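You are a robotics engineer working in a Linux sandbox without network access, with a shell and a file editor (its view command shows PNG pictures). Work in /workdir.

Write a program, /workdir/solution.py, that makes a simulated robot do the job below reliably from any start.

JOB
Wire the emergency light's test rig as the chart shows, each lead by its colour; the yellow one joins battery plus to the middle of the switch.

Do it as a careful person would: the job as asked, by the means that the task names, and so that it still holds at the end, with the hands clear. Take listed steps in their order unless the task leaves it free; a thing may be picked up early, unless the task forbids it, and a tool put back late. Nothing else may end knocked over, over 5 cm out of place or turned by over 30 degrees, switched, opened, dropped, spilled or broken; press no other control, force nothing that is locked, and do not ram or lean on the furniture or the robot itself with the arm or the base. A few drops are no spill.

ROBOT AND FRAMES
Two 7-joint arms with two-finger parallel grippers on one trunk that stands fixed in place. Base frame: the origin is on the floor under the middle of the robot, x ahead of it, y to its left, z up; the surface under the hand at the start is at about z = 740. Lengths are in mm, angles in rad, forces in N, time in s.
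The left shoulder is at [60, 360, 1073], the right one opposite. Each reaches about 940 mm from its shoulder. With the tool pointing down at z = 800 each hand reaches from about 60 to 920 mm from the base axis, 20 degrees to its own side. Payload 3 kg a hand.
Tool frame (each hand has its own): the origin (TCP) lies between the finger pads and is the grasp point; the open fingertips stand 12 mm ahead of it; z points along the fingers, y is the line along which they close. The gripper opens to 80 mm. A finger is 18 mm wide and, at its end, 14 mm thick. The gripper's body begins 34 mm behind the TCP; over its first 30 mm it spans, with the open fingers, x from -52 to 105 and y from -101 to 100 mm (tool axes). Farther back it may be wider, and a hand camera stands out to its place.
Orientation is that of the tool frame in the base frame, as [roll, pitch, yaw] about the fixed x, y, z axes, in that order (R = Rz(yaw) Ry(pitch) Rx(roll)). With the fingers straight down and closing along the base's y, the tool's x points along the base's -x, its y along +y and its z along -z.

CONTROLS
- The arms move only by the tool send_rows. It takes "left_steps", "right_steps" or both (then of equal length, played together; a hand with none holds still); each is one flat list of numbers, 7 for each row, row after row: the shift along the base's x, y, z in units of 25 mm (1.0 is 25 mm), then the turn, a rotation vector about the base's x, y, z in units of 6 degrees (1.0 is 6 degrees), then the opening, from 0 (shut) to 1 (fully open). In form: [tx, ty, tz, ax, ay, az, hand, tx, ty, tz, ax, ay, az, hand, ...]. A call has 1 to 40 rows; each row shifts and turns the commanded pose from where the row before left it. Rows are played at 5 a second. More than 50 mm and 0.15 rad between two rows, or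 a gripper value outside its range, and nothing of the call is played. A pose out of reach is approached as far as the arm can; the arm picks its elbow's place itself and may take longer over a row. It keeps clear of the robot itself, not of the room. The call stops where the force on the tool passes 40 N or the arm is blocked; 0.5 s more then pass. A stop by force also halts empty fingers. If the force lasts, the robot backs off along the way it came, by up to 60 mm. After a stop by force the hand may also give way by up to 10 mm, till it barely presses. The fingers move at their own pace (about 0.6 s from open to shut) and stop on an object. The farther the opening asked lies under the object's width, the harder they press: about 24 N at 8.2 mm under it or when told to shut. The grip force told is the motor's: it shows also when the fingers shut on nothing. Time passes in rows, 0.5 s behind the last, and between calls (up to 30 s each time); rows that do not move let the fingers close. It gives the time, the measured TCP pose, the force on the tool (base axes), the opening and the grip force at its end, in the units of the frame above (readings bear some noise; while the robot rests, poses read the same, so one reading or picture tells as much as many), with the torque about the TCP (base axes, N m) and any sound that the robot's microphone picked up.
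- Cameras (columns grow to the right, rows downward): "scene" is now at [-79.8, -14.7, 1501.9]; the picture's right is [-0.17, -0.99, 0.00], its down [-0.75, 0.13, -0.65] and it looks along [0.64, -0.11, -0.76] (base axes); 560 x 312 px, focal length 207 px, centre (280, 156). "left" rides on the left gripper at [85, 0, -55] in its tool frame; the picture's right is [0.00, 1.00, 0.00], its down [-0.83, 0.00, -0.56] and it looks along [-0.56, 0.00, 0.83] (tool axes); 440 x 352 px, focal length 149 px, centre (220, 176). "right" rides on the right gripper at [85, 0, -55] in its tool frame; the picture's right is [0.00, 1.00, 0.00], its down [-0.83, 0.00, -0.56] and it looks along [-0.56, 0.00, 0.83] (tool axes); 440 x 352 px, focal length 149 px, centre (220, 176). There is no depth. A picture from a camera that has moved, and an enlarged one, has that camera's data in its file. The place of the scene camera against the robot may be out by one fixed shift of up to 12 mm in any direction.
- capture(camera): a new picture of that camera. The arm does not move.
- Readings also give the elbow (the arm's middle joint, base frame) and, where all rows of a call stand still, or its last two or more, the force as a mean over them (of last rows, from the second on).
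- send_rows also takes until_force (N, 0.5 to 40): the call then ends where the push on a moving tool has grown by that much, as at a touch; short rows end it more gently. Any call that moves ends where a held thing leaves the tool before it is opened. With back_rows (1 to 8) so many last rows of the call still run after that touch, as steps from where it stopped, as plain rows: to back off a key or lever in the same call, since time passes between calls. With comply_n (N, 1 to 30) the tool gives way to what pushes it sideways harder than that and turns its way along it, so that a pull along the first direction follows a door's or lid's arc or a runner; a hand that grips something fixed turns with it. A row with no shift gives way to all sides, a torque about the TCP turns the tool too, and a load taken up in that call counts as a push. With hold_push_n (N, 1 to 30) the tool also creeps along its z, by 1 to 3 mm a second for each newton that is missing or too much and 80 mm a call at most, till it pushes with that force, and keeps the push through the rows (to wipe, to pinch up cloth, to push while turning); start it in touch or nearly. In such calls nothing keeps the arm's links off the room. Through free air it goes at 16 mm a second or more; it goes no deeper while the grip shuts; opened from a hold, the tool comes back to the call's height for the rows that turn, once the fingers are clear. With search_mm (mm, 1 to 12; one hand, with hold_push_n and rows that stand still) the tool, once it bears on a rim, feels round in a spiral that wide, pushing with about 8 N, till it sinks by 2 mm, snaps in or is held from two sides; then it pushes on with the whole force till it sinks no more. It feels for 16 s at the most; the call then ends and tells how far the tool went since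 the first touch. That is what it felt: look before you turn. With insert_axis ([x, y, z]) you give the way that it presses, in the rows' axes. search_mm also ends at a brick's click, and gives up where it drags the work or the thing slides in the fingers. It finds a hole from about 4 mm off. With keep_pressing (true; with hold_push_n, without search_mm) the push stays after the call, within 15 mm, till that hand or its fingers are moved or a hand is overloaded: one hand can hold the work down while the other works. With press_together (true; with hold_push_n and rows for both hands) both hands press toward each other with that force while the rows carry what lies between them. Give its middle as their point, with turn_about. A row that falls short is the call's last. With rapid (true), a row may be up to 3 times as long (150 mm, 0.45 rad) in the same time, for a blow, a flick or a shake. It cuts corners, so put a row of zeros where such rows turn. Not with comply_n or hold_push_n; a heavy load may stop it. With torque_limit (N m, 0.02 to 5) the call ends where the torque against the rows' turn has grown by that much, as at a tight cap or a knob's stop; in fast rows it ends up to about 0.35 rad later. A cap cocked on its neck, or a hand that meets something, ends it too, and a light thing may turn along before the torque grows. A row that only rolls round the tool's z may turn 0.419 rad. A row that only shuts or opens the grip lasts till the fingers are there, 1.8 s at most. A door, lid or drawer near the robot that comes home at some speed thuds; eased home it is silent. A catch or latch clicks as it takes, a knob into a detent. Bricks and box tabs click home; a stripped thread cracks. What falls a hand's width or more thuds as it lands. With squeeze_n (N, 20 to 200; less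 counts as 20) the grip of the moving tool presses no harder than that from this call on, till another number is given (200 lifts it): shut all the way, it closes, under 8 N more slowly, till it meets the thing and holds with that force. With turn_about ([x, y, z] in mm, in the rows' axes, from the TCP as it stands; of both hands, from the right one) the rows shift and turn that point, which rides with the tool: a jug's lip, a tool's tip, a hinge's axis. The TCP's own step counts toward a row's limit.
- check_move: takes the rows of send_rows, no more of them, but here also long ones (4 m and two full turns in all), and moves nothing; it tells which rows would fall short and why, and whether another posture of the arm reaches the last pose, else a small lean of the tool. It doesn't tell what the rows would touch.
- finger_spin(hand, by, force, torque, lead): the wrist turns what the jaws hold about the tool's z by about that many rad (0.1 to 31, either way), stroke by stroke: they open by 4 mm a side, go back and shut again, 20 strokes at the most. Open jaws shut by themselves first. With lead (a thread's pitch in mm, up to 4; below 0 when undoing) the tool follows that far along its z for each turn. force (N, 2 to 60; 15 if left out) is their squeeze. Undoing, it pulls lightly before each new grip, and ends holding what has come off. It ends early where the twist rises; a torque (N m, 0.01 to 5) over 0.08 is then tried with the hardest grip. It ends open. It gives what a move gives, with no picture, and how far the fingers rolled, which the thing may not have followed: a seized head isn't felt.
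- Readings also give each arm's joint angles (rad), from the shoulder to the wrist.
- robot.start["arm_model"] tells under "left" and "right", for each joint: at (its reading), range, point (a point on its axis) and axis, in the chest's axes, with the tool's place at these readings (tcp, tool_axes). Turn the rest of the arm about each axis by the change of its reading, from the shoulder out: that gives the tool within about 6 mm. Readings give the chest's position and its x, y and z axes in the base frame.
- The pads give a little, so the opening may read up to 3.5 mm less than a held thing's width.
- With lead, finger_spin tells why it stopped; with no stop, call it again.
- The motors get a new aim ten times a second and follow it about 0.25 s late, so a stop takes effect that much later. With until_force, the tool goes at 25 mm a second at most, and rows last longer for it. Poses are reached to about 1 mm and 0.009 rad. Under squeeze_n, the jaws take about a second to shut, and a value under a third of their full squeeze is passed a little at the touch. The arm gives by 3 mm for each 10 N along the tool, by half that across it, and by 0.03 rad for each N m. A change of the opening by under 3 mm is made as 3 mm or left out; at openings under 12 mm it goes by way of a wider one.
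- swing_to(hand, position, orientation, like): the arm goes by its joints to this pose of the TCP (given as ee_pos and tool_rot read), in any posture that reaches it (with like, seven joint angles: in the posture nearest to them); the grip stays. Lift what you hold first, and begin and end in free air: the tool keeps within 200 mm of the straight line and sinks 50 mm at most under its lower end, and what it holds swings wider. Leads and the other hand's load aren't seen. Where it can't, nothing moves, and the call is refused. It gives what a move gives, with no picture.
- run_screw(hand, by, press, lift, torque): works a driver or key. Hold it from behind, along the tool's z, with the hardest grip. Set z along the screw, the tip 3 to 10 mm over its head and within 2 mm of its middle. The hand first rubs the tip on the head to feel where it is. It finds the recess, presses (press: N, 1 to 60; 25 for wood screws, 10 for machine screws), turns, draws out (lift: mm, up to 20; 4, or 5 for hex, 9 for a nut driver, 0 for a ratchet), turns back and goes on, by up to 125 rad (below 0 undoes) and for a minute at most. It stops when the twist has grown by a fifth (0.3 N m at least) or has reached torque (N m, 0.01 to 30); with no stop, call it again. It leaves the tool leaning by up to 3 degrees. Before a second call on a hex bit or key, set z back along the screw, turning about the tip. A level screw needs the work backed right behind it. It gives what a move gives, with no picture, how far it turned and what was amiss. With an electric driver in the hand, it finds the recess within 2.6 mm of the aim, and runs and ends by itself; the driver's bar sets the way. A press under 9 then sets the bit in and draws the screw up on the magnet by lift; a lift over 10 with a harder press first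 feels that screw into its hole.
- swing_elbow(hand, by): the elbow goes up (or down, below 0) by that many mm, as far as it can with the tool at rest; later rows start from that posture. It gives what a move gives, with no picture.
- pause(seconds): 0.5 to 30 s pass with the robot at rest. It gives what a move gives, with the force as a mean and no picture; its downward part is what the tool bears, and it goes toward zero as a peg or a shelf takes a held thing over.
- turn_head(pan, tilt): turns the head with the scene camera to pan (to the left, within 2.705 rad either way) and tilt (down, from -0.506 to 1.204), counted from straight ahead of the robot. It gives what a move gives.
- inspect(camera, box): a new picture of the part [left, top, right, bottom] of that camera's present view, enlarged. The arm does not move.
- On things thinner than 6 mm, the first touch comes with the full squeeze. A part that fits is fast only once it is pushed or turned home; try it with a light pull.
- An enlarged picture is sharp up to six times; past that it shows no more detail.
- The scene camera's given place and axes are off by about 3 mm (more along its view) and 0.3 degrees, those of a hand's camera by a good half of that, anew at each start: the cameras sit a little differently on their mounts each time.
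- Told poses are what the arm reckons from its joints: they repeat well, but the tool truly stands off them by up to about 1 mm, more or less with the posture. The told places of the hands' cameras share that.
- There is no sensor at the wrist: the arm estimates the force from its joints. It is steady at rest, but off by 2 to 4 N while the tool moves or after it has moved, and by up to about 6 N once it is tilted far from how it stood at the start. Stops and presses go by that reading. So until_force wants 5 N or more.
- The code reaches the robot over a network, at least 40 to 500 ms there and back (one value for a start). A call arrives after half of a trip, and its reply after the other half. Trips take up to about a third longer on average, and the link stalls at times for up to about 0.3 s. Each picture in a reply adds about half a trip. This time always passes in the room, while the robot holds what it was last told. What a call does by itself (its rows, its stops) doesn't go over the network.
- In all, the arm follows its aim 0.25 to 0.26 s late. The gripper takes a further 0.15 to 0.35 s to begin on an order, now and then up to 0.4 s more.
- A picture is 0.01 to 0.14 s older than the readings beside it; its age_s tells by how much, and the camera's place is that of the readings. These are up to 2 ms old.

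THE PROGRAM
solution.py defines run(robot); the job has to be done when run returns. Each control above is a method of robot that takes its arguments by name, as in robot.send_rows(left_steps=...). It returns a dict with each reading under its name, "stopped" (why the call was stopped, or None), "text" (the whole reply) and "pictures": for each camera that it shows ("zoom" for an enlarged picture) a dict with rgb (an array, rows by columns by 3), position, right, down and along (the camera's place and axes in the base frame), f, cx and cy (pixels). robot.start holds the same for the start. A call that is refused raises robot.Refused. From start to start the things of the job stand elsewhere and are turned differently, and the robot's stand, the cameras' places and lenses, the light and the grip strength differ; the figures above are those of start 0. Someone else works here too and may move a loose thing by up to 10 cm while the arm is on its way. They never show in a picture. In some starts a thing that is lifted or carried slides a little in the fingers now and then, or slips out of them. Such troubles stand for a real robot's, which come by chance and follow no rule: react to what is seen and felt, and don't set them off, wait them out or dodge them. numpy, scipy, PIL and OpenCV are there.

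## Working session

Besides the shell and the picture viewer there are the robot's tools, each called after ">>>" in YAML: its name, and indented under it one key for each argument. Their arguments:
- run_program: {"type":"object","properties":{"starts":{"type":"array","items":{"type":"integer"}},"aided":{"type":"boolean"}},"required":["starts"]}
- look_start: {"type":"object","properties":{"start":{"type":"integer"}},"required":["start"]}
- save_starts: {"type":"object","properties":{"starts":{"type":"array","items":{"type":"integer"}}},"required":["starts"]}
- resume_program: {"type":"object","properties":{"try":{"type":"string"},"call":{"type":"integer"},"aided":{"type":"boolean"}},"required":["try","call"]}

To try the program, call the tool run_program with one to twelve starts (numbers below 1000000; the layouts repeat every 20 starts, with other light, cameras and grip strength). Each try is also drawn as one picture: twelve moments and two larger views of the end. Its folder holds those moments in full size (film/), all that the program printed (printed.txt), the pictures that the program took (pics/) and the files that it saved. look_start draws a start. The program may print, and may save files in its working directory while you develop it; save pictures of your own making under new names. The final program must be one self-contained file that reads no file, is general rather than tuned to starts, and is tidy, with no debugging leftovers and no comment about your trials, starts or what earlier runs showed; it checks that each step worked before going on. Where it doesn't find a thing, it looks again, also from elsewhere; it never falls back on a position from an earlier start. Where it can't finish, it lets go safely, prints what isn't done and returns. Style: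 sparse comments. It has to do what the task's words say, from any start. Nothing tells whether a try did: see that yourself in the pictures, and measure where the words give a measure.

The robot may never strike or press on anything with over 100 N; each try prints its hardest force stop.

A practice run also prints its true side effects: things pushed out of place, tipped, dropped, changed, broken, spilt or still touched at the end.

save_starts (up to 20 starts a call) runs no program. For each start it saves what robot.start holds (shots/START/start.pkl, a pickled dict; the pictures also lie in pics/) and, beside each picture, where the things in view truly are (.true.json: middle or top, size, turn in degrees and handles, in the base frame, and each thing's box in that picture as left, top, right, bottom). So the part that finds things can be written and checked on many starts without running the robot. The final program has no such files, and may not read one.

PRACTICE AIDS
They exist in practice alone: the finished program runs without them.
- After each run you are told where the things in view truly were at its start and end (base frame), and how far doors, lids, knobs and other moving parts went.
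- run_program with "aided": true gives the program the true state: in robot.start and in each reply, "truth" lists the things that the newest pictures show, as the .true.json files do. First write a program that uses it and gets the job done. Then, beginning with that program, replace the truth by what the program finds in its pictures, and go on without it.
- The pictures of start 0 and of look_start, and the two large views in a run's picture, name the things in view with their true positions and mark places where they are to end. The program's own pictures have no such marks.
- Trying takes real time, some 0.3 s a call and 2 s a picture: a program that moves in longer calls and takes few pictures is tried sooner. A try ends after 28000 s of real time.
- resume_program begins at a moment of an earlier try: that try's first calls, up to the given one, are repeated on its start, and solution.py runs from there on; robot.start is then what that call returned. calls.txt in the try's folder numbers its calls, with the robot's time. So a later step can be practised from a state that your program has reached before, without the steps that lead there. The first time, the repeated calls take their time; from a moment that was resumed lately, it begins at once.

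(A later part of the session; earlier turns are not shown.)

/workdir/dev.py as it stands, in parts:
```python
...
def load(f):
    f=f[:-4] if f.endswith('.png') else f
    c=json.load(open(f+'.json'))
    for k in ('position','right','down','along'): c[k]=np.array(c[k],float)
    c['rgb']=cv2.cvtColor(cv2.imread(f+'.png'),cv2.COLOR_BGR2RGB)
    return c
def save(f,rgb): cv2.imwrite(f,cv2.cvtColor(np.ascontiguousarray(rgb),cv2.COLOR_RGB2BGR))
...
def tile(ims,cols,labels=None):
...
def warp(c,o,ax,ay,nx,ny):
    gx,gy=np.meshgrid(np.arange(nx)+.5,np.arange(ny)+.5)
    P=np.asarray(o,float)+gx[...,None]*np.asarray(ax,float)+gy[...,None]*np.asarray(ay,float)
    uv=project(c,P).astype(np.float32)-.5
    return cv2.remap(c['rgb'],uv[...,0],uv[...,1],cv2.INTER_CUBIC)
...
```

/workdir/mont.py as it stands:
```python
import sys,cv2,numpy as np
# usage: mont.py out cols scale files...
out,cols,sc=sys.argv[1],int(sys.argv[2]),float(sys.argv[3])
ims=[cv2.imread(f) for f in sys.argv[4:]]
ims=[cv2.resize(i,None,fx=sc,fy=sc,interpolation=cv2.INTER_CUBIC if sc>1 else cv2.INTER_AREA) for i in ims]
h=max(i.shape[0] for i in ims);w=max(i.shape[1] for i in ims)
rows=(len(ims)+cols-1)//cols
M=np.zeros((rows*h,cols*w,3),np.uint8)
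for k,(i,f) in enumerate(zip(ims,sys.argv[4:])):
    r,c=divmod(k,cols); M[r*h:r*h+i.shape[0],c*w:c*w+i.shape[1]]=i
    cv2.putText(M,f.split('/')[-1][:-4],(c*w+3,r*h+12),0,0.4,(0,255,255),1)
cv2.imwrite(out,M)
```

>>> run_program:
  starts: [0]
  aided: true

```text
start 0: the program ran to its end; ended at 69 s after 44 calls; force stops 0; side effects: none; picture: runs/006_start0/film.png
truly, at the start (base frame, mm): white patch lead middle [591.0, 301.0, 742.0]; white plug middle [699.0, 288.0, 746.0], turned -110.0 degrees; white plug middle [683.0, 242.0, 746.0], turned -110.0 degrees; red patch lead middle [514.0, 124.0, 743.0]; red plug middle [569.0, 175.0, 746.0], turned -65.0 degrees; red plug middle [589.0, 132.0, 746.0], turned -65.0 degrees; black patch lead middle [578.0, 101.0, 743.0]; black plug middle [659.0, 118.0, 746.0], turned -111.0 degrees; black plug middle [642.0, 73.0, 746.0], turned -111.0 degrees; blue patch lead middle [519.0, -36.0, 743.0]; blue plug middle [580.0, 6.0, 746.0], turned -74.0 degrees; blue plug middle [593.0, -40.0, 746.0], turned -74.0 degrees; purple patch lead middle [550.0, -127.0, 743.0]; purple plug middle [623.0, -111.0, 746.0], turned -96.0 degrees; purple plug middle [618.0, -159.0, 746.0], turned -96.0 degrees; black patch lead middle [531.0, -303.0, 743.0]
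truly, at the end (base frame, mm): white patch lead middle [625.0, 272.0, 744.0]; white plug middle [718.0, 190.0, 746.0], turned -137.0 degrees; white plug middle [685.0, 236.0, 748.0], turned -91.0 degrees; red patch lead middle [514.0, 124.0, 743.0]; red plug middle [569.0, 175.0, 746.0], turned -65.0 degrees; red plug middle [589.0, 132.0, 746.0], turned -65.0 degrees; black patch lead middle [578.0, 101.0, 743.0]; black plug middle [659.0, 118.0, 746.0], turned -111.0 degrees; black plug middle [642.0, 73.0, 746.0], turned -111.0 degrees; blue patch lead middle [519.0, -36.0, 743.0]; blue plug middle [580.0, 6.0, 746.0], turned -74.0 degrees; blue plug middle [593.0, -40.0, 746.0], turned -74.0 degrees; purple patch lead middle [577.0, -99.0, 744.0]; purple plug middle [662.0, -63.0, 746.0], turned -84.0 degrees; purple plug middle [623.0, -163.0, 747.0], turned -111.0 degrees; black patch lead middle [531.0, -303.0, 743.0]
.0, -67.0, 746.0], [569.0, -75.0, 742.0]]), ([664.0, -62.0, 746.0], -79.0, 90, None), ([618.0, -160.0, 747.0], -96.0, 91, None)]
    [([577.0, -99.0, 744.0], None, None, [[544.0, -113.0, 742.0], [602.0, -155.0, 748.0], [638.0, -65.0, 746.0], [562.0, -72.0, 742.0]]), ([662.0, -63.0, 746.0], -84.0, 90, None), ([623.0, -163.0, 747.0], -111.0, 86, None)]
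lift t 43.8 [680.6, 243.3, 813.7] [3.138, 0.003, 2.793] F [0.9, 0.1, -2.9] op 11.2 24.0 None
    [([592.0, 297.0, 762.0], None, None, [[526.0, 298.0, 754.0], [661.0, 250.0, 808.0], [678.0, 297.0, 746.0], [536.0, 328.0, 742.0]]), ([699.0, 289.0, 746.0], -110.0, 90, None), ([683.0, 242.0, 807.0], -110.0, 90, None)]
lift t 46.4 [679.5, 243.3, 902.8] [3.138, 0.002, 2.793] F [1.0, -0.1, -1.3] op 11.2 24.0 None
    [([594.0, 280.0, 809.0], None, None, [[534.0, 272.0, 809.0], [660.0, 250.0, 896.0], [678.0, 297.0, 746.0], [539.0, 289.0, 783.0]]), ([701.0, 292.0, 746.0], -102.0, 90, None), ([682.0, 243.0, 896.0], -110.0, 90, None)]
lift t 49.2 [680.6, 243.2, 1003.6] [3.138, 0.002, 2.793] F [0.5, 0.3, -2.6] op 11.2 24.1 None
    [([603.0, 268.0, 879.0], None, None, [[557.0, 263.0, 859.0], [556.0, 256.0, 882.0], [661.0, 250.0, 997.0], [666.0, 291.0, 760.0]]), ([688.0, 292.0, 751.0], 9.0, 68, None), ([683.0, 242.0, 997.0], -110.0, 90, None)]
lift t 52.1 [679.6, 243.6, 1133.8] [3.138, 0.002, 2.793] F [0.9, 0.5, -0.9] op 11.2 23.9 None
    [([643.0, 260.0, 979.0], None, None, [[628.0, 261.0, 1059.0], [625.0, 248.0, 987.0], [678.0, 274.0, 818.0], [678.0, 274.0, 818.0]]), ([684.0, 274.0, 795.0], 52.0, 15, None), ([682.0, 243.0, 1127.0], -110.0, 90, None)]
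    [([626.0, 257.0, 977.0], None, None, [[630.0, 269.0, 815.0], [614.0, 245.0, 979.0], [661.0, 250.0, 1128.0], [661.0, 250.0, 1128.0]]), ([631.0, 269.0, 788.0], 58.0, 3, None), ([682.0, 243.0, 1127.0], -110.0, 90, None)]
    [([625.0, 275.0, 748.0], None, None, [[565.0, 304.0, 742.0], [704.0, 210.0, 746.0], [704.0, 210.0, 746.0], [599.0, 327.0, 742.0]]), ([717.0, 191.0, 746.0], -145.0, 90, None), ([683.0, 242.0, 780.0], -111.0, 93, None)]
    [([623.0, 277.0, 742.0], None, None, [[562.0, 307.0, 742.0], [703.0, 210.0, 746.0], [703.0, 210.0, 746.0], [595.0, 330.0, 742.0]]), ([717.0, 192.0, 747.0], -143.0, 92, None), ([683.0, 242.0, 749.0], -111.0, 93, None)]
    [([625.0, 272.0, 744.0], None, None, [[568.0, 308.0, 742.0], [702.0, 206.0, 746.0], [702.0, 206.0, 746.0], [603.0, 328.0, 742.0]]), ([718.0, 190.0, 746.0], -137.0, 90, None), ([685.0, 236.0, 748.0], -91.0, 80, None)]
```

```bash
cd /workdir; d=$(ls -d runs/* | tail -1); cut -c1-630 $d/printed.txt | head -100; python3 mont.py pics/m.png 4 0.8 $(ls $d/pics/*.png | grep -v '000_')
```

```text
lift t 10.6 [614.6, -159.2, 793.2] [-3.14, -0.002, 3.039] F [-0.6, 1.1, -2.5] op 11.2 24.1 None
    [([551.0, -131.0, 760.0], None, None, [[519.0, -145.0, 765.0], [595.0, -158.0, 786.0], [600.0, -107.0, 746.0], [521.0, -116.0, 747.0]]), ([624.0, -108.0, 746.0], -92.0, 90, None), ([618.0, -160.0, 786.0], -96.0, 91, None)]
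lift t 12.8 [614.5, -158.5, 834.0] [-3.14, 0.0, 3.039] F [-1.3, 0.1, -1.3] op 11.2 23.7 None
    [([553.0, -137.0, 781.0], None, None, [[522.0, -148.0, 788.0], [595.0, -157.0, 827.0], [600.0, -110.0, 746.0], [525.0, -130.0, 762.0]]), ([623.0, -108.0, 746.0], -83.0, 90, None), ([618.0, -159.0, 827.0], -96.0, 91, None)]
lift t 14.9 [615.5, -159.0, 892.4] [-3.138, -0.002, 3.039] F [0.0, -0.7, -1.0] op 11.2 23.8 None
    [([557.0, -146.0, 822.0], None, None, [[532.0, -148.0, 807.0], [531.0, -156.0, 830.0], [596.0, -157.0, 885.0], [596.0, -117.0, 760.0]]), ([616.0, -111.0, 751.0], 8.0, 67, None), ([619.0, -160.0, 885.0], -96.0, 91, None)]
lift t 17.5 [614.7, -158.3, 973.8] [-3.14, 0.0, 3.039] F [-0.9, -0.7, -1.8] op 11.2 24.2 None
    [([546.0, -169.0, 893.0], None, None, [[530.0, -168.0, 803.0], [531.0, -178.0, 880.0], [595.0, -157.0, 966.0], [595.0, -157.0, 966.0]]), ([529.0, -170.0, 776.0], 56.0, 3, None), ([619.0, -159.0, 967.0], -96.0, 91, None)]
    [([558.0, -151.0, 889.0], None, None, [[544.0, -158.0, 884.0], [548.0, -162.0, 912.0], [595.0, -157.0, 967.0], [563.0, -128.0, 798.0]]), ([568.0, -124.0, 775.0], 44.0, 16, None), ([618.0, -159.0, 967.0], -96.0, 91, None)]
    [([580.0, -105.0, 752.0], None, None, [[547.0, -123.0, 750.0], [596.0, -156.0, 778.0], [646.0, -64.0, 746.0], [578.0, -78.0, 742.0]]), ([668.0, -58.0, 746.0], -75.0, 90, None), ([619.0, -159.0, 779.0], -96.0, 91, None)]
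    [([576.0, -103.0, 743.0], None, None, [[542.0, -120.0, 742.0], [595.0, -158.0, 747.0], [641.0, -67.0, 746.0], [569.0, -75.0, 742.0]]), ([664.0, -62.0, 746.0], -79.0, 90, None), ([618.0, -160.0, 747.0], -96.0, 91, None)]
    [([577.0, -99.0, 744.0], None, None, [[544.0, -113.0, 742.0], [602.0, -155.0, 748.0], [638.0, -65.0, 746.0], [562.0, -72.0, 742.0]]), ([662.0, -63.0, 746.0], -84.0, 90, None), ([623.0, -163.0, 747.0], -111.0, 86, None)]
lift t 43.8 [680.6, 243.3, 813.7] [3.138, 0.003, 2.793] F [0.9, 0.1, -2.9] op 11.2 24.0 None
    [([592.0, 297.0, 762.0], None, None, [[526.0, 298.0, 754.0], [661.0, 250.0, 808.0], [678.0, 297.0, 746.0], [536.0, 328.0, 742.0]]), ([699.0, 289.0, 746.0], -110.0, 90, None), ([683.0, 242.0, 807.0], -110.0, 90, None)]
lift t 46.4 [679.5, 243.3, 902.8] [3.138, 0.002, 2.793] F [1.0, -0.1, -1.3] op 11.2 24.0 None
    [([594.0, 280.0, 809.0], None, None, [[534.0, 272.0, 809.0], [660.0, 250.0, 896.0], [678.0, 297.0, 746.0], [539.0, 289.0, 783.0]]), ([701.0, 292.0, 746.0], -102.0, 90, None), ([682.0, 243.0, 896.0], -110.0, 90, None)]
lift t 49.2 [680.6, 243.2, 1003.6] [3.138, 0.002, 2.793] F [0.5, 0.3, -2.6] op 11.2 24.1 None
    [([603.0, 268.0, 879.0], None, None, [[557.0, 263.0, 859.0], [556.0, 256.0, 882.0], [661.0, 250.0, 997.0], [666.0, 291.0, 760.0]]), ([688.0, 292.0, 751.0], 9.0, 68, None), ([683.0, 242.0, 997.0], -110.0, 90, None)]
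lift t 52.1 [679.6, 243.6, 1133.8] [3.138, 0.002, 2.793] F [0.9, 0.5, -0.9] op 11.2 23.9 None
    [([643.0, 260.0, 979.0], None, None, [[628.0, 261.0, 1059.0], [625.0, 248.0, 987.0], [678.0, 274.0, 818.0], [678.0, 274.0, 818.0]]), ([684.0, 274.0, 795.0], 52.0, 15, None), ([682.0, 243.0, 1127.0], -110.0, 90, None)]
    [([626.0, 257.0, 977.0], None, None, [[630.0, 269.0, 815.0], [614.0, 245.0, 979.0], [661.0, 250.0, 1128.0], [661.0, 250.0, 1128.0]]), ([631.0, 269.0, 788.0], 58.0, 3, None), ([682.0, 243.0, 1127.0], -110.0, 90, None)]
    [([625.0, 275.0, 748.0], None, None, [[565.0, 304.0, 742.0], [704.0, 210.0, 746.0], [704.0, 210.0, 746.0], [599.0, 327.0, 742.0]]), ([717.0, 191.0, 746.0], -145.0, 90, None), ([683.0, 242.0, 780.0], -111.0, 93, None)]
    [([623.0, 277.0, 742.0], None, None, [[562.0, 307.0, 742.0], [703.0, 210.0, 746.0], [703.0, 210.0, 746.0], [595.0, 330.0, 742.0]]), ([717.0, 192.0, 747.0], -143.0, 92, None), ([683.0, 242.0, 749.0], -111.0, 93, None)]
    [([625.0, 272.0, 744.0], None, None, [[568.0, 308.0, 742.0], [702.0, 206.0, 746.0], [702.0, 206.0, 746.0], [603.0, 328.0, 742.0]]), ([718.0, 190.0, 746.0], -137.0, 90, None), ([685.0, 236.0, 748.0], -91.0, 80, None)]
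```

View /workdir/pics/m.png

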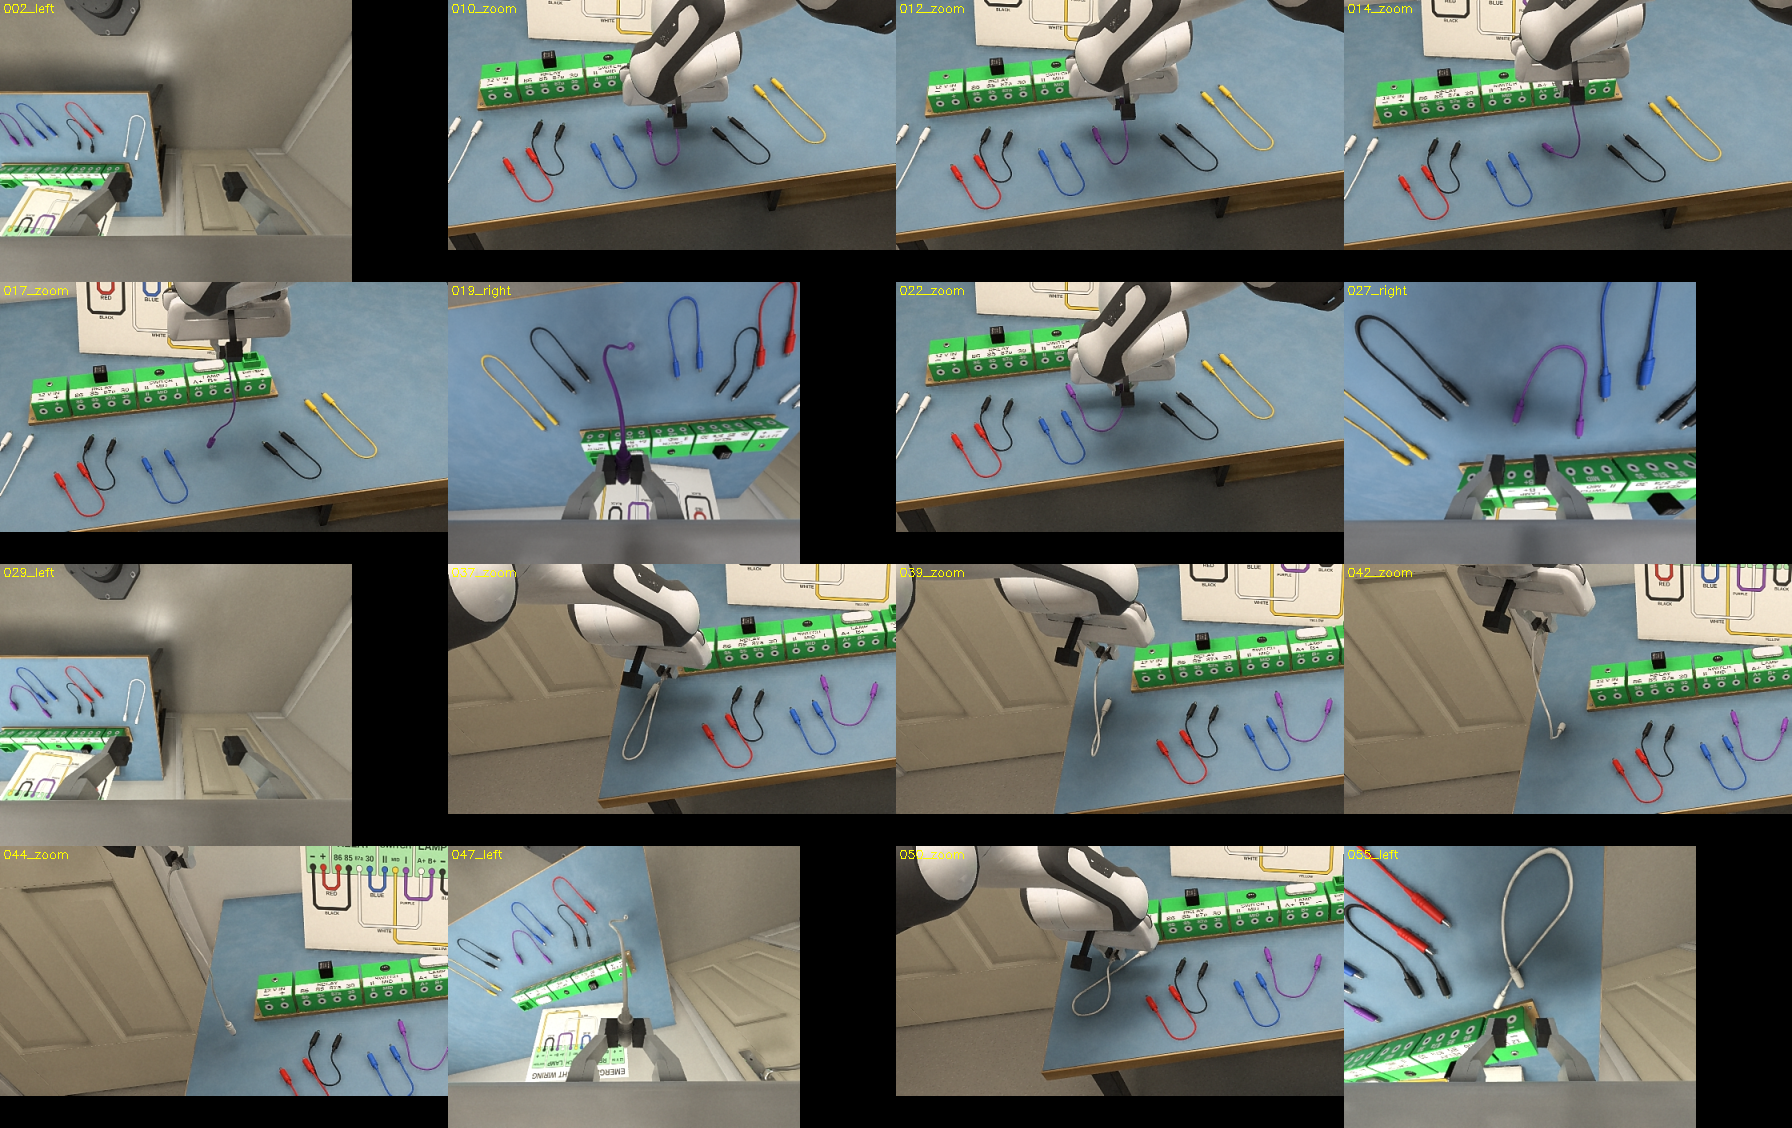

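```bash
cd /workdir; cat > t4.py <<'EOF'
from dev import *
import pickle
ims=[]
for i in range(20):
    c=pickle.load(open(f'shots/{i}/start.pkl','rb'))['pictures']['scene']
    o=warp(c,[1000,700,790],[0,-4,0],[-4,0,0],300,180).astype(float)
    g=(o[...,1]-np.maximum(o[...,0],o[...,2]))/(o[...,1]+20)
    o[g>0.33]=[255,0,255]
    ims.append(o.astype(np.uint8))
save('pics/m.png',tile(ims,5))
EOF
python3 t4.py
```

```text
(no output)
```

View /workdir/pics/m.png

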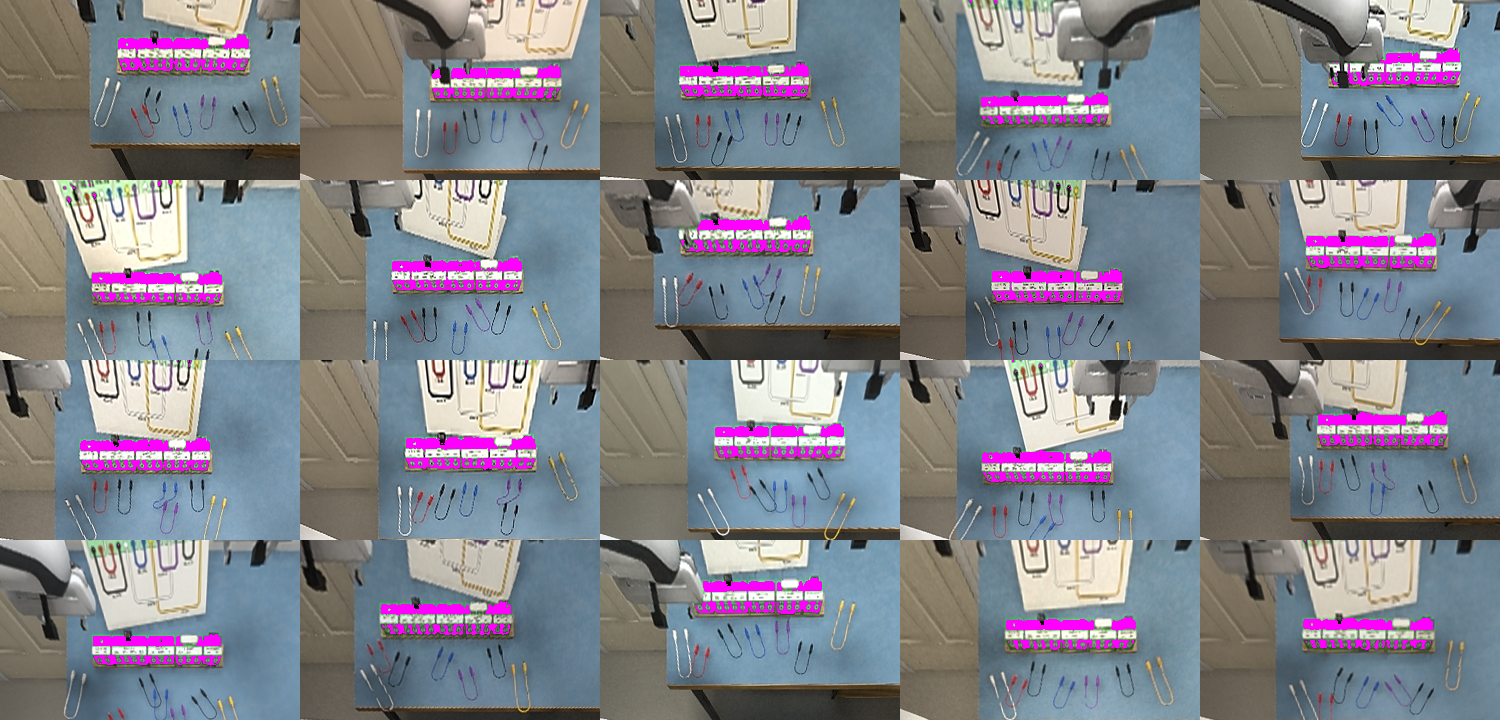

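```bash
cd /workdir; mkdir -p src; cat > src/a_base.py <<'EOF'
"""Wire the emergency light's test rig. Lengths are in mm, angles in rad."""
import itertools
from dataclasses import dataclass

import cv2
import numpy as np
from scipy import ndimage
from scipy.optimize import least_squares, minimize
from scipy.spatial.transform import Rotation

TABLE = 740.0
UP = np.array([0.0, 0.0, 1.0])
HANDS = ("left", "right")

# The rig: sockets from left to right, measured from the middle of its face.
SOCKET_U = np.array([0, 32, 78, 110, 142, 174, 220, 252, 284, 330, 362, 394, 440, 472]) - 236.0
SOCKET_Z = TABLE + 38
RIG_HALF = 270.0


class Trouble(Exception):
    """A step did not work."""


def unit(v):
    return v / np.linalg.norm(v, axis=-1, keepdims=True)


def wrap(angle):
    return (angle + np.pi) % (2 * np.pi) - np.pi


def heading(yaw, pitch=0.0):
    return np.array([np.cos(yaw) * np.cos(pitch), np.sin(yaw) * np.cos(pitch), np.sin(pitch)])


def across(yaw):
    return heading(yaw + np.pi / 2)


def fingers_down(yaw):
    """Tool orientation whose camera looks toward this yaw."""
    return np.column_stack([-heading(yaw), across(yaw), -UP])


class View:
    """A picture with its camera."""

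    def __init__(self, picture, shift=0.0):
        self.rgb = np.ascontiguousarray(picture["rgb"])
        self.eye = np.array(picture["position"], float) + shift
        self.axes = np.array([picture[k] for k in ("right", "down", "along")], float)
        self.f = float(picture["f"])
        self.centre = np.array([picture["cx"], picture["cy"]], float) - 0.5
        self.size = np.array(self.rgb.shape[1::-1])

    def project(self, points):
        local = (np.asarray(points) - self.eye) @ self.axes.T
        return self.centre + self.f * local[..., :2] / np.maximum(local[..., 2:], 1e-3)

    def ray(self, pixels):
        flat = (np.asarray(pixels, float) - self.centre) / self.f
        return flat @ self.axes[:2] + self.axes[2]

    def on_level(self, pixels, z):
        rays = self.ray(pixels)
        return self.eye + rays * ((z - self.eye[2]) / np.minimum(rays[..., 2:], -1e-3))

    def sees(self, points, margin=0):
        pixels = self.project(points)
        return np.all((pixels >= margin) & (pixels <= self.size - 1 - margin), axis=-1)

    def sample(self, points, image=None):
        """The picture's values at a 2D array of places."""
        pixels = self.project(points).astype(np.float32)
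        image = self.rgb if image is None else image
        return cv2.remap(image, pixels[..., 0], pixels[..., 1], cv2.INTER_LINEAR)


def lattice(origin, down, right, rows, columns):
    return origin + np.asarray(rows)[:, None, None] * down + np.asarray(columns)[None, :, None] * right


def peaks(score, spacing, least):
    """Rows and columns of the local maxima, best first, to a fraction of a cell."""
    found = np.argwhere((score == ndimage.maximum_filter(score, spacing)) & (score > least))
    found = found[np.all((found > 0) & (found < np.array(score.shape) - 1), axis=1)]
    result = []
    for r, c in sorted(found, key=lambda rc: -score[tuple(rc)]):
        result.append((r + vertex(*score[r - 1:r + 2, c]), c + vertex(*score[r, c - 1:c + 2])))
    return np.array(result).reshape(-1, 2)


def vertex(before, top, after):
    return 0.5 * (before - after) / min(before - 2 * top + after, -1e-9)


class Body:
    """The robot's arms and cameras."""

    def __init__(self, robot):
        self.robot = robot
        self.state = robot.start
        self.opening = {hand: 80.0 for hand in HANDS}
        self.lens = {name: View(p) for name, p in robot.start["pictures"].items()}
        self.mount_error = {hand: np.zeros(3) for hand in HANDS}
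        self.mount = {}
        for hand in HANDS:
            turn = self.turn(hand)
            self.mount[hand] = ((self.lens[hand].eye - self.place(hand)) @ turn, self.lens[hand].axes @ turn)

    def place(self, hand):
        return np.array(self.state[hand + "_ee_pos"], float)

    def turn(self, hand):
        return Rotation.from_euler("xyz", self.state[hand + "_tool_rot"]).as_matrix()

    def yaw(self, hand):
        forward = -self.turn(hand)[:, 0]
        return np.arctan2(forward[1], forward[0])

    def width(self, hand):
        return self.state[hand + "_opening"]

    def force(self, hand):
        return np.array(self.state[hand + "_force"], float)

    def rows(self, hand, path, speed):
        """Rows through the (place, yaw) points of a path, at about this speed in mm/s."""
        place, turn, rows = self.place(hand), self.turn(hand), []
        for goal, yaw in path:
            goal_turn = turn if yaw is None else fingers_down(yaw)
            spin = Rotation.from_matrix(goal_turn @ turn.T).as_rotvec()
            count = int(np.ceil(max(np.linalg.norm(goal - place) / (speed / 5), np.linalg.norm(spin) / 0.14, 1)))
            row = [*(goal - place) / count / 25, *np.degrees(spin) / count / 6, self.opening[hand] / 80]
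            rows += [row] * count
            place, turn = goal, goal_turn
        return rows

    def play(self, rows, **options):
        count = max(len(r) for r in rows.values())
        rows = {hand: r + [[0] * 6 + r[-1][6:]] * (count - len(r)) for hand, r in rows.items()}
        for first in range(0, count, 40):
            steps = {hand + "_steps": np.ravel(r[first:first + 40]).astype(float).tolist() for hand, r in rows.items()}
            self.state = self.robot.send_rows(**steps, **options)
            if self.state["stopped"]:
                break
        return self.state

    def follow(self, hand, path, speed=200.0, **options):
        return self.play({hand: self.rows(hand, path, speed)}, **options)

    def go(self, hand, place, yaw=None, speed=200.0, **options):
        return self.follow(hand, [(place, yaw)], speed, **options)

    def grip(self, hand, opening):
        self.opening[hand] = opening
        return self.play({hand: [[0] * 6 + [opening / 80]]})

    def look(self, camera, at=None, zoom=1.0):
        """A picture, enlarged about the place `at` if one is given."""
        lens, shift = self.lens[camera], 0.0
        if camera in HANDS:
            turn = self.turn(camera)
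            lens.eye = self.place(camera) + turn @ self.mount[camera][0]
            lens.axes = self.mount[camera][1] @ turn.T
            shift = turn @ self.mount_error[camera]
        if at is None:
            return View(self.robot.capture(camera=camera)["pictures"][camera], shift)
        size = lens.size / zoom
        corner = np.clip(lens.project(at) - size / 2, 0, lens.size - size)
        box = [float(v) for v in (*corner, *(corner + size))]
        return View(self.robot.inspect(camera=camera, box=box)["pictures"]["zoom"], shift)


EOF
cat > src/b_rig.py <<'EOF'
@dataclass
class Rig:
    """The middle of the row of sockets, and the yaw in which plugs go in."""
    middle: np.ndarray
    yaw: float

    def point(self, u, v, z=None):
        """The place u to the right of the middle and v in front of the face."""
        u, v = np.broadcast_arrays(u, v)
        place = self.middle - u[..., None] * across(self.yaw) - v[..., None] * heading(self.yaw)
        if z is not None:
            place[..., 2] = z
        return place

    def local(self, points):
        offset = np.asarray(points) - self.middle
        return -offset @ across(self.yaw), -offset @ heading(self.yaw)

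    def socket(self, index):
        return self.point(SOCKET_U[index], 0.0)


def greenness(rgb):
    rgb = rgb.astype(np.float32)
    return (rgb[..., 1] - np.maximum(rgb[..., 0], rgb[..., 2])) / (rgb[..., 1] + 20)


def rough_rig(view):
    """The rig's pose to a few cm, from its green blocks."""
    grid = lattice(np.array([0, 0, SOCKET_Z + 12]), heading(0), across(0),
                   np.arange(250, 1150, 4.0), np.arange(-750, 750, 4.0))
    green = greenness(view.sample(grid)) > 0.3
    labels, count = ndimage.label(ndimage.binary_dilation(green, iterations=6))
    if count:
        areas = ndimage.sum(green, labels, range(1, count + 1))
        points = grid[green & (labels == 1 + np.argmax(areas))][:, :2]
        long_way = np.linalg.eigh(np.cov(points.T))[1][:, 1] if len(points) > 300 else None
        if long_way is not None:
            yaw = np.arctan(-long_way[0] / long_way[1])
            left = np.percentile(points @ across(yaw)[:2], [1, 99])
            front = np.percentile(points @ heading(yaw)[:2], 2) + 28
            if abs(np.ptp(left) - 505) < 70:
                return Rig(front * heading(yaw) + left.mean() * across(yaw) + SOCKET_Z * UP, yaw)
    return None


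def find_rings(view, rig, u_range, half_height, cell=0.5):
    """Pixels of the sockets' rings on the rig's face."""
    radius = np.hypot(*np.mgrid[-11:11.01:cell, -11:11.01:cell])
    template = cv2.GaussianBlur(((radius > 3.5) & (radius < 8)).astype(np.float32), (0, 0), 0.6 / cell)
    right = -across(rig.yaw)
    rows, columns = np.arange(-half_height - 11, half_height + 11, cell), np.arange(u_range[0] - 11, u_range[1] + 11, cell)
    red = view.sample(lattice(rig.middle, UP, right, rows, columns))[..., 0].astype(np.float32)
    score = cv2.matchTemplate(red, template, cv2.TM_CCOEFF_NORMED)
    found = peaks(score, int(12 / cell), 0.62) * cell
    places = rig.middle + (found[:, :1] - half_height) * UP + (found[:, 1:] + u_range[0]) * right
    return view.project(places[view.sees(places, 8)])


def fit_rig(views, guess, slack):
    """The rig's pose from its sockets' rings, or None."""
    rings = [(view, pixel) for view in views for pixel in find_rings(view, guess, (-236 - slack, 236 + slack), slack)]
    if len(rings) < 5:
        return None
    spots = np.array([view.on_level(pixel, SOCKET_Z) for view, pixel in rings])
    best = (0, None, None)
    for a, b in itertools.permutations(spots, 2):
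        gap = a - b
        yaw = np.arctan2(-gap[0], gap[1])
        if np.linalg.norm(gap) < 90 or abs(wrap(yaw - guess.yaw)) > 0.2:
            continue
        u, v = Rig(a, yaw).local(spots)
        for own in SOCKET_U[np.abs(SOCKET_U - guess.local(a)[0]) < slack]:
            miss = np.hypot((u + own)[:, None] - SOCKET_U, v[:, None])
            merit = np.sum(np.maximum(0, 1 - (miss.min(1) / 6) ** 2))
            if merit > best[0]:
                best = (merit, Rig(a + own * across(yaw), yaw), miss)
    merit, rig, miss = best
    if merit < 4.5:
        return None
    matches = [(*ring, row.argmin()) for ring, row in zip(rings, miss) if row.min() < 6]

    def errors(x):
        trial = Rig(x[:3], x[3])
        seen = [(view.project(trial.socket(k)) - pixel) * np.linalg.norm(view.eye - trial.socket(k)) / view.f
                for view, pixel, k in matches]
        return np.append(np.ravel(seen), 0.1 * (x[2] - SOCKET_Z))

    x = least_squares(errors, [*rig.middle, rig.yaw], loss="soft_l1", f_scale=0.3).x
    return Rig(x[:3], x[3])


EOF
cat > exp.py <<'EOF'
def run(robot):
    b=Body(robot)
    b.play({h:b.rows(h,[(np.array([400,s*450,1100.]),0.)],240) for h,s in (('left',1),('right',-1))})
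    v=b.look('scene'); rig=rough_rig(v); print('rough',rig)
    z=b.lens['scene'].size[0]/(v.f*700/np.linalg.norm(v.eye-rig.middle))
    v=b.look('scene',rig.middle,z); rig=fit_rig([v],rig,45); print('scene',rig)
    b.look('scene',rig.point(0,-230,900),z*0.8)
    b.look('scene',rig.point(0,170,TABLE),z*0.7)
    for h in HANDS: b.look(h,b.place(h),2.2)
    b.play({h:b.rows(h,[(rig.point(s*200,170,960),rig.yaw)],240) for h,s in (('left',-1),('right',1))})
    for h,s in (('left',-1),('right',1)):
        b.look(h); b.look(h,rig.point(s*200,175,TABLE),1.6)
    b.play({h:b.rows(h,[(rig.point(s*150,125,865),rig.yaw)],240) for h,s in (('left',-1),('right',1))})
    for h,s in (('left',-1),('right',1)):
        vs=[b.look(h,rig.point(s*120,0),1.7)]
        print(h,fit_rig(vs,rig,25), b.place(h)); b.look(h)
EOF
cat src/a_base.py src/b_rig.py exp.py > solution.py
```

```text
(no output)
```

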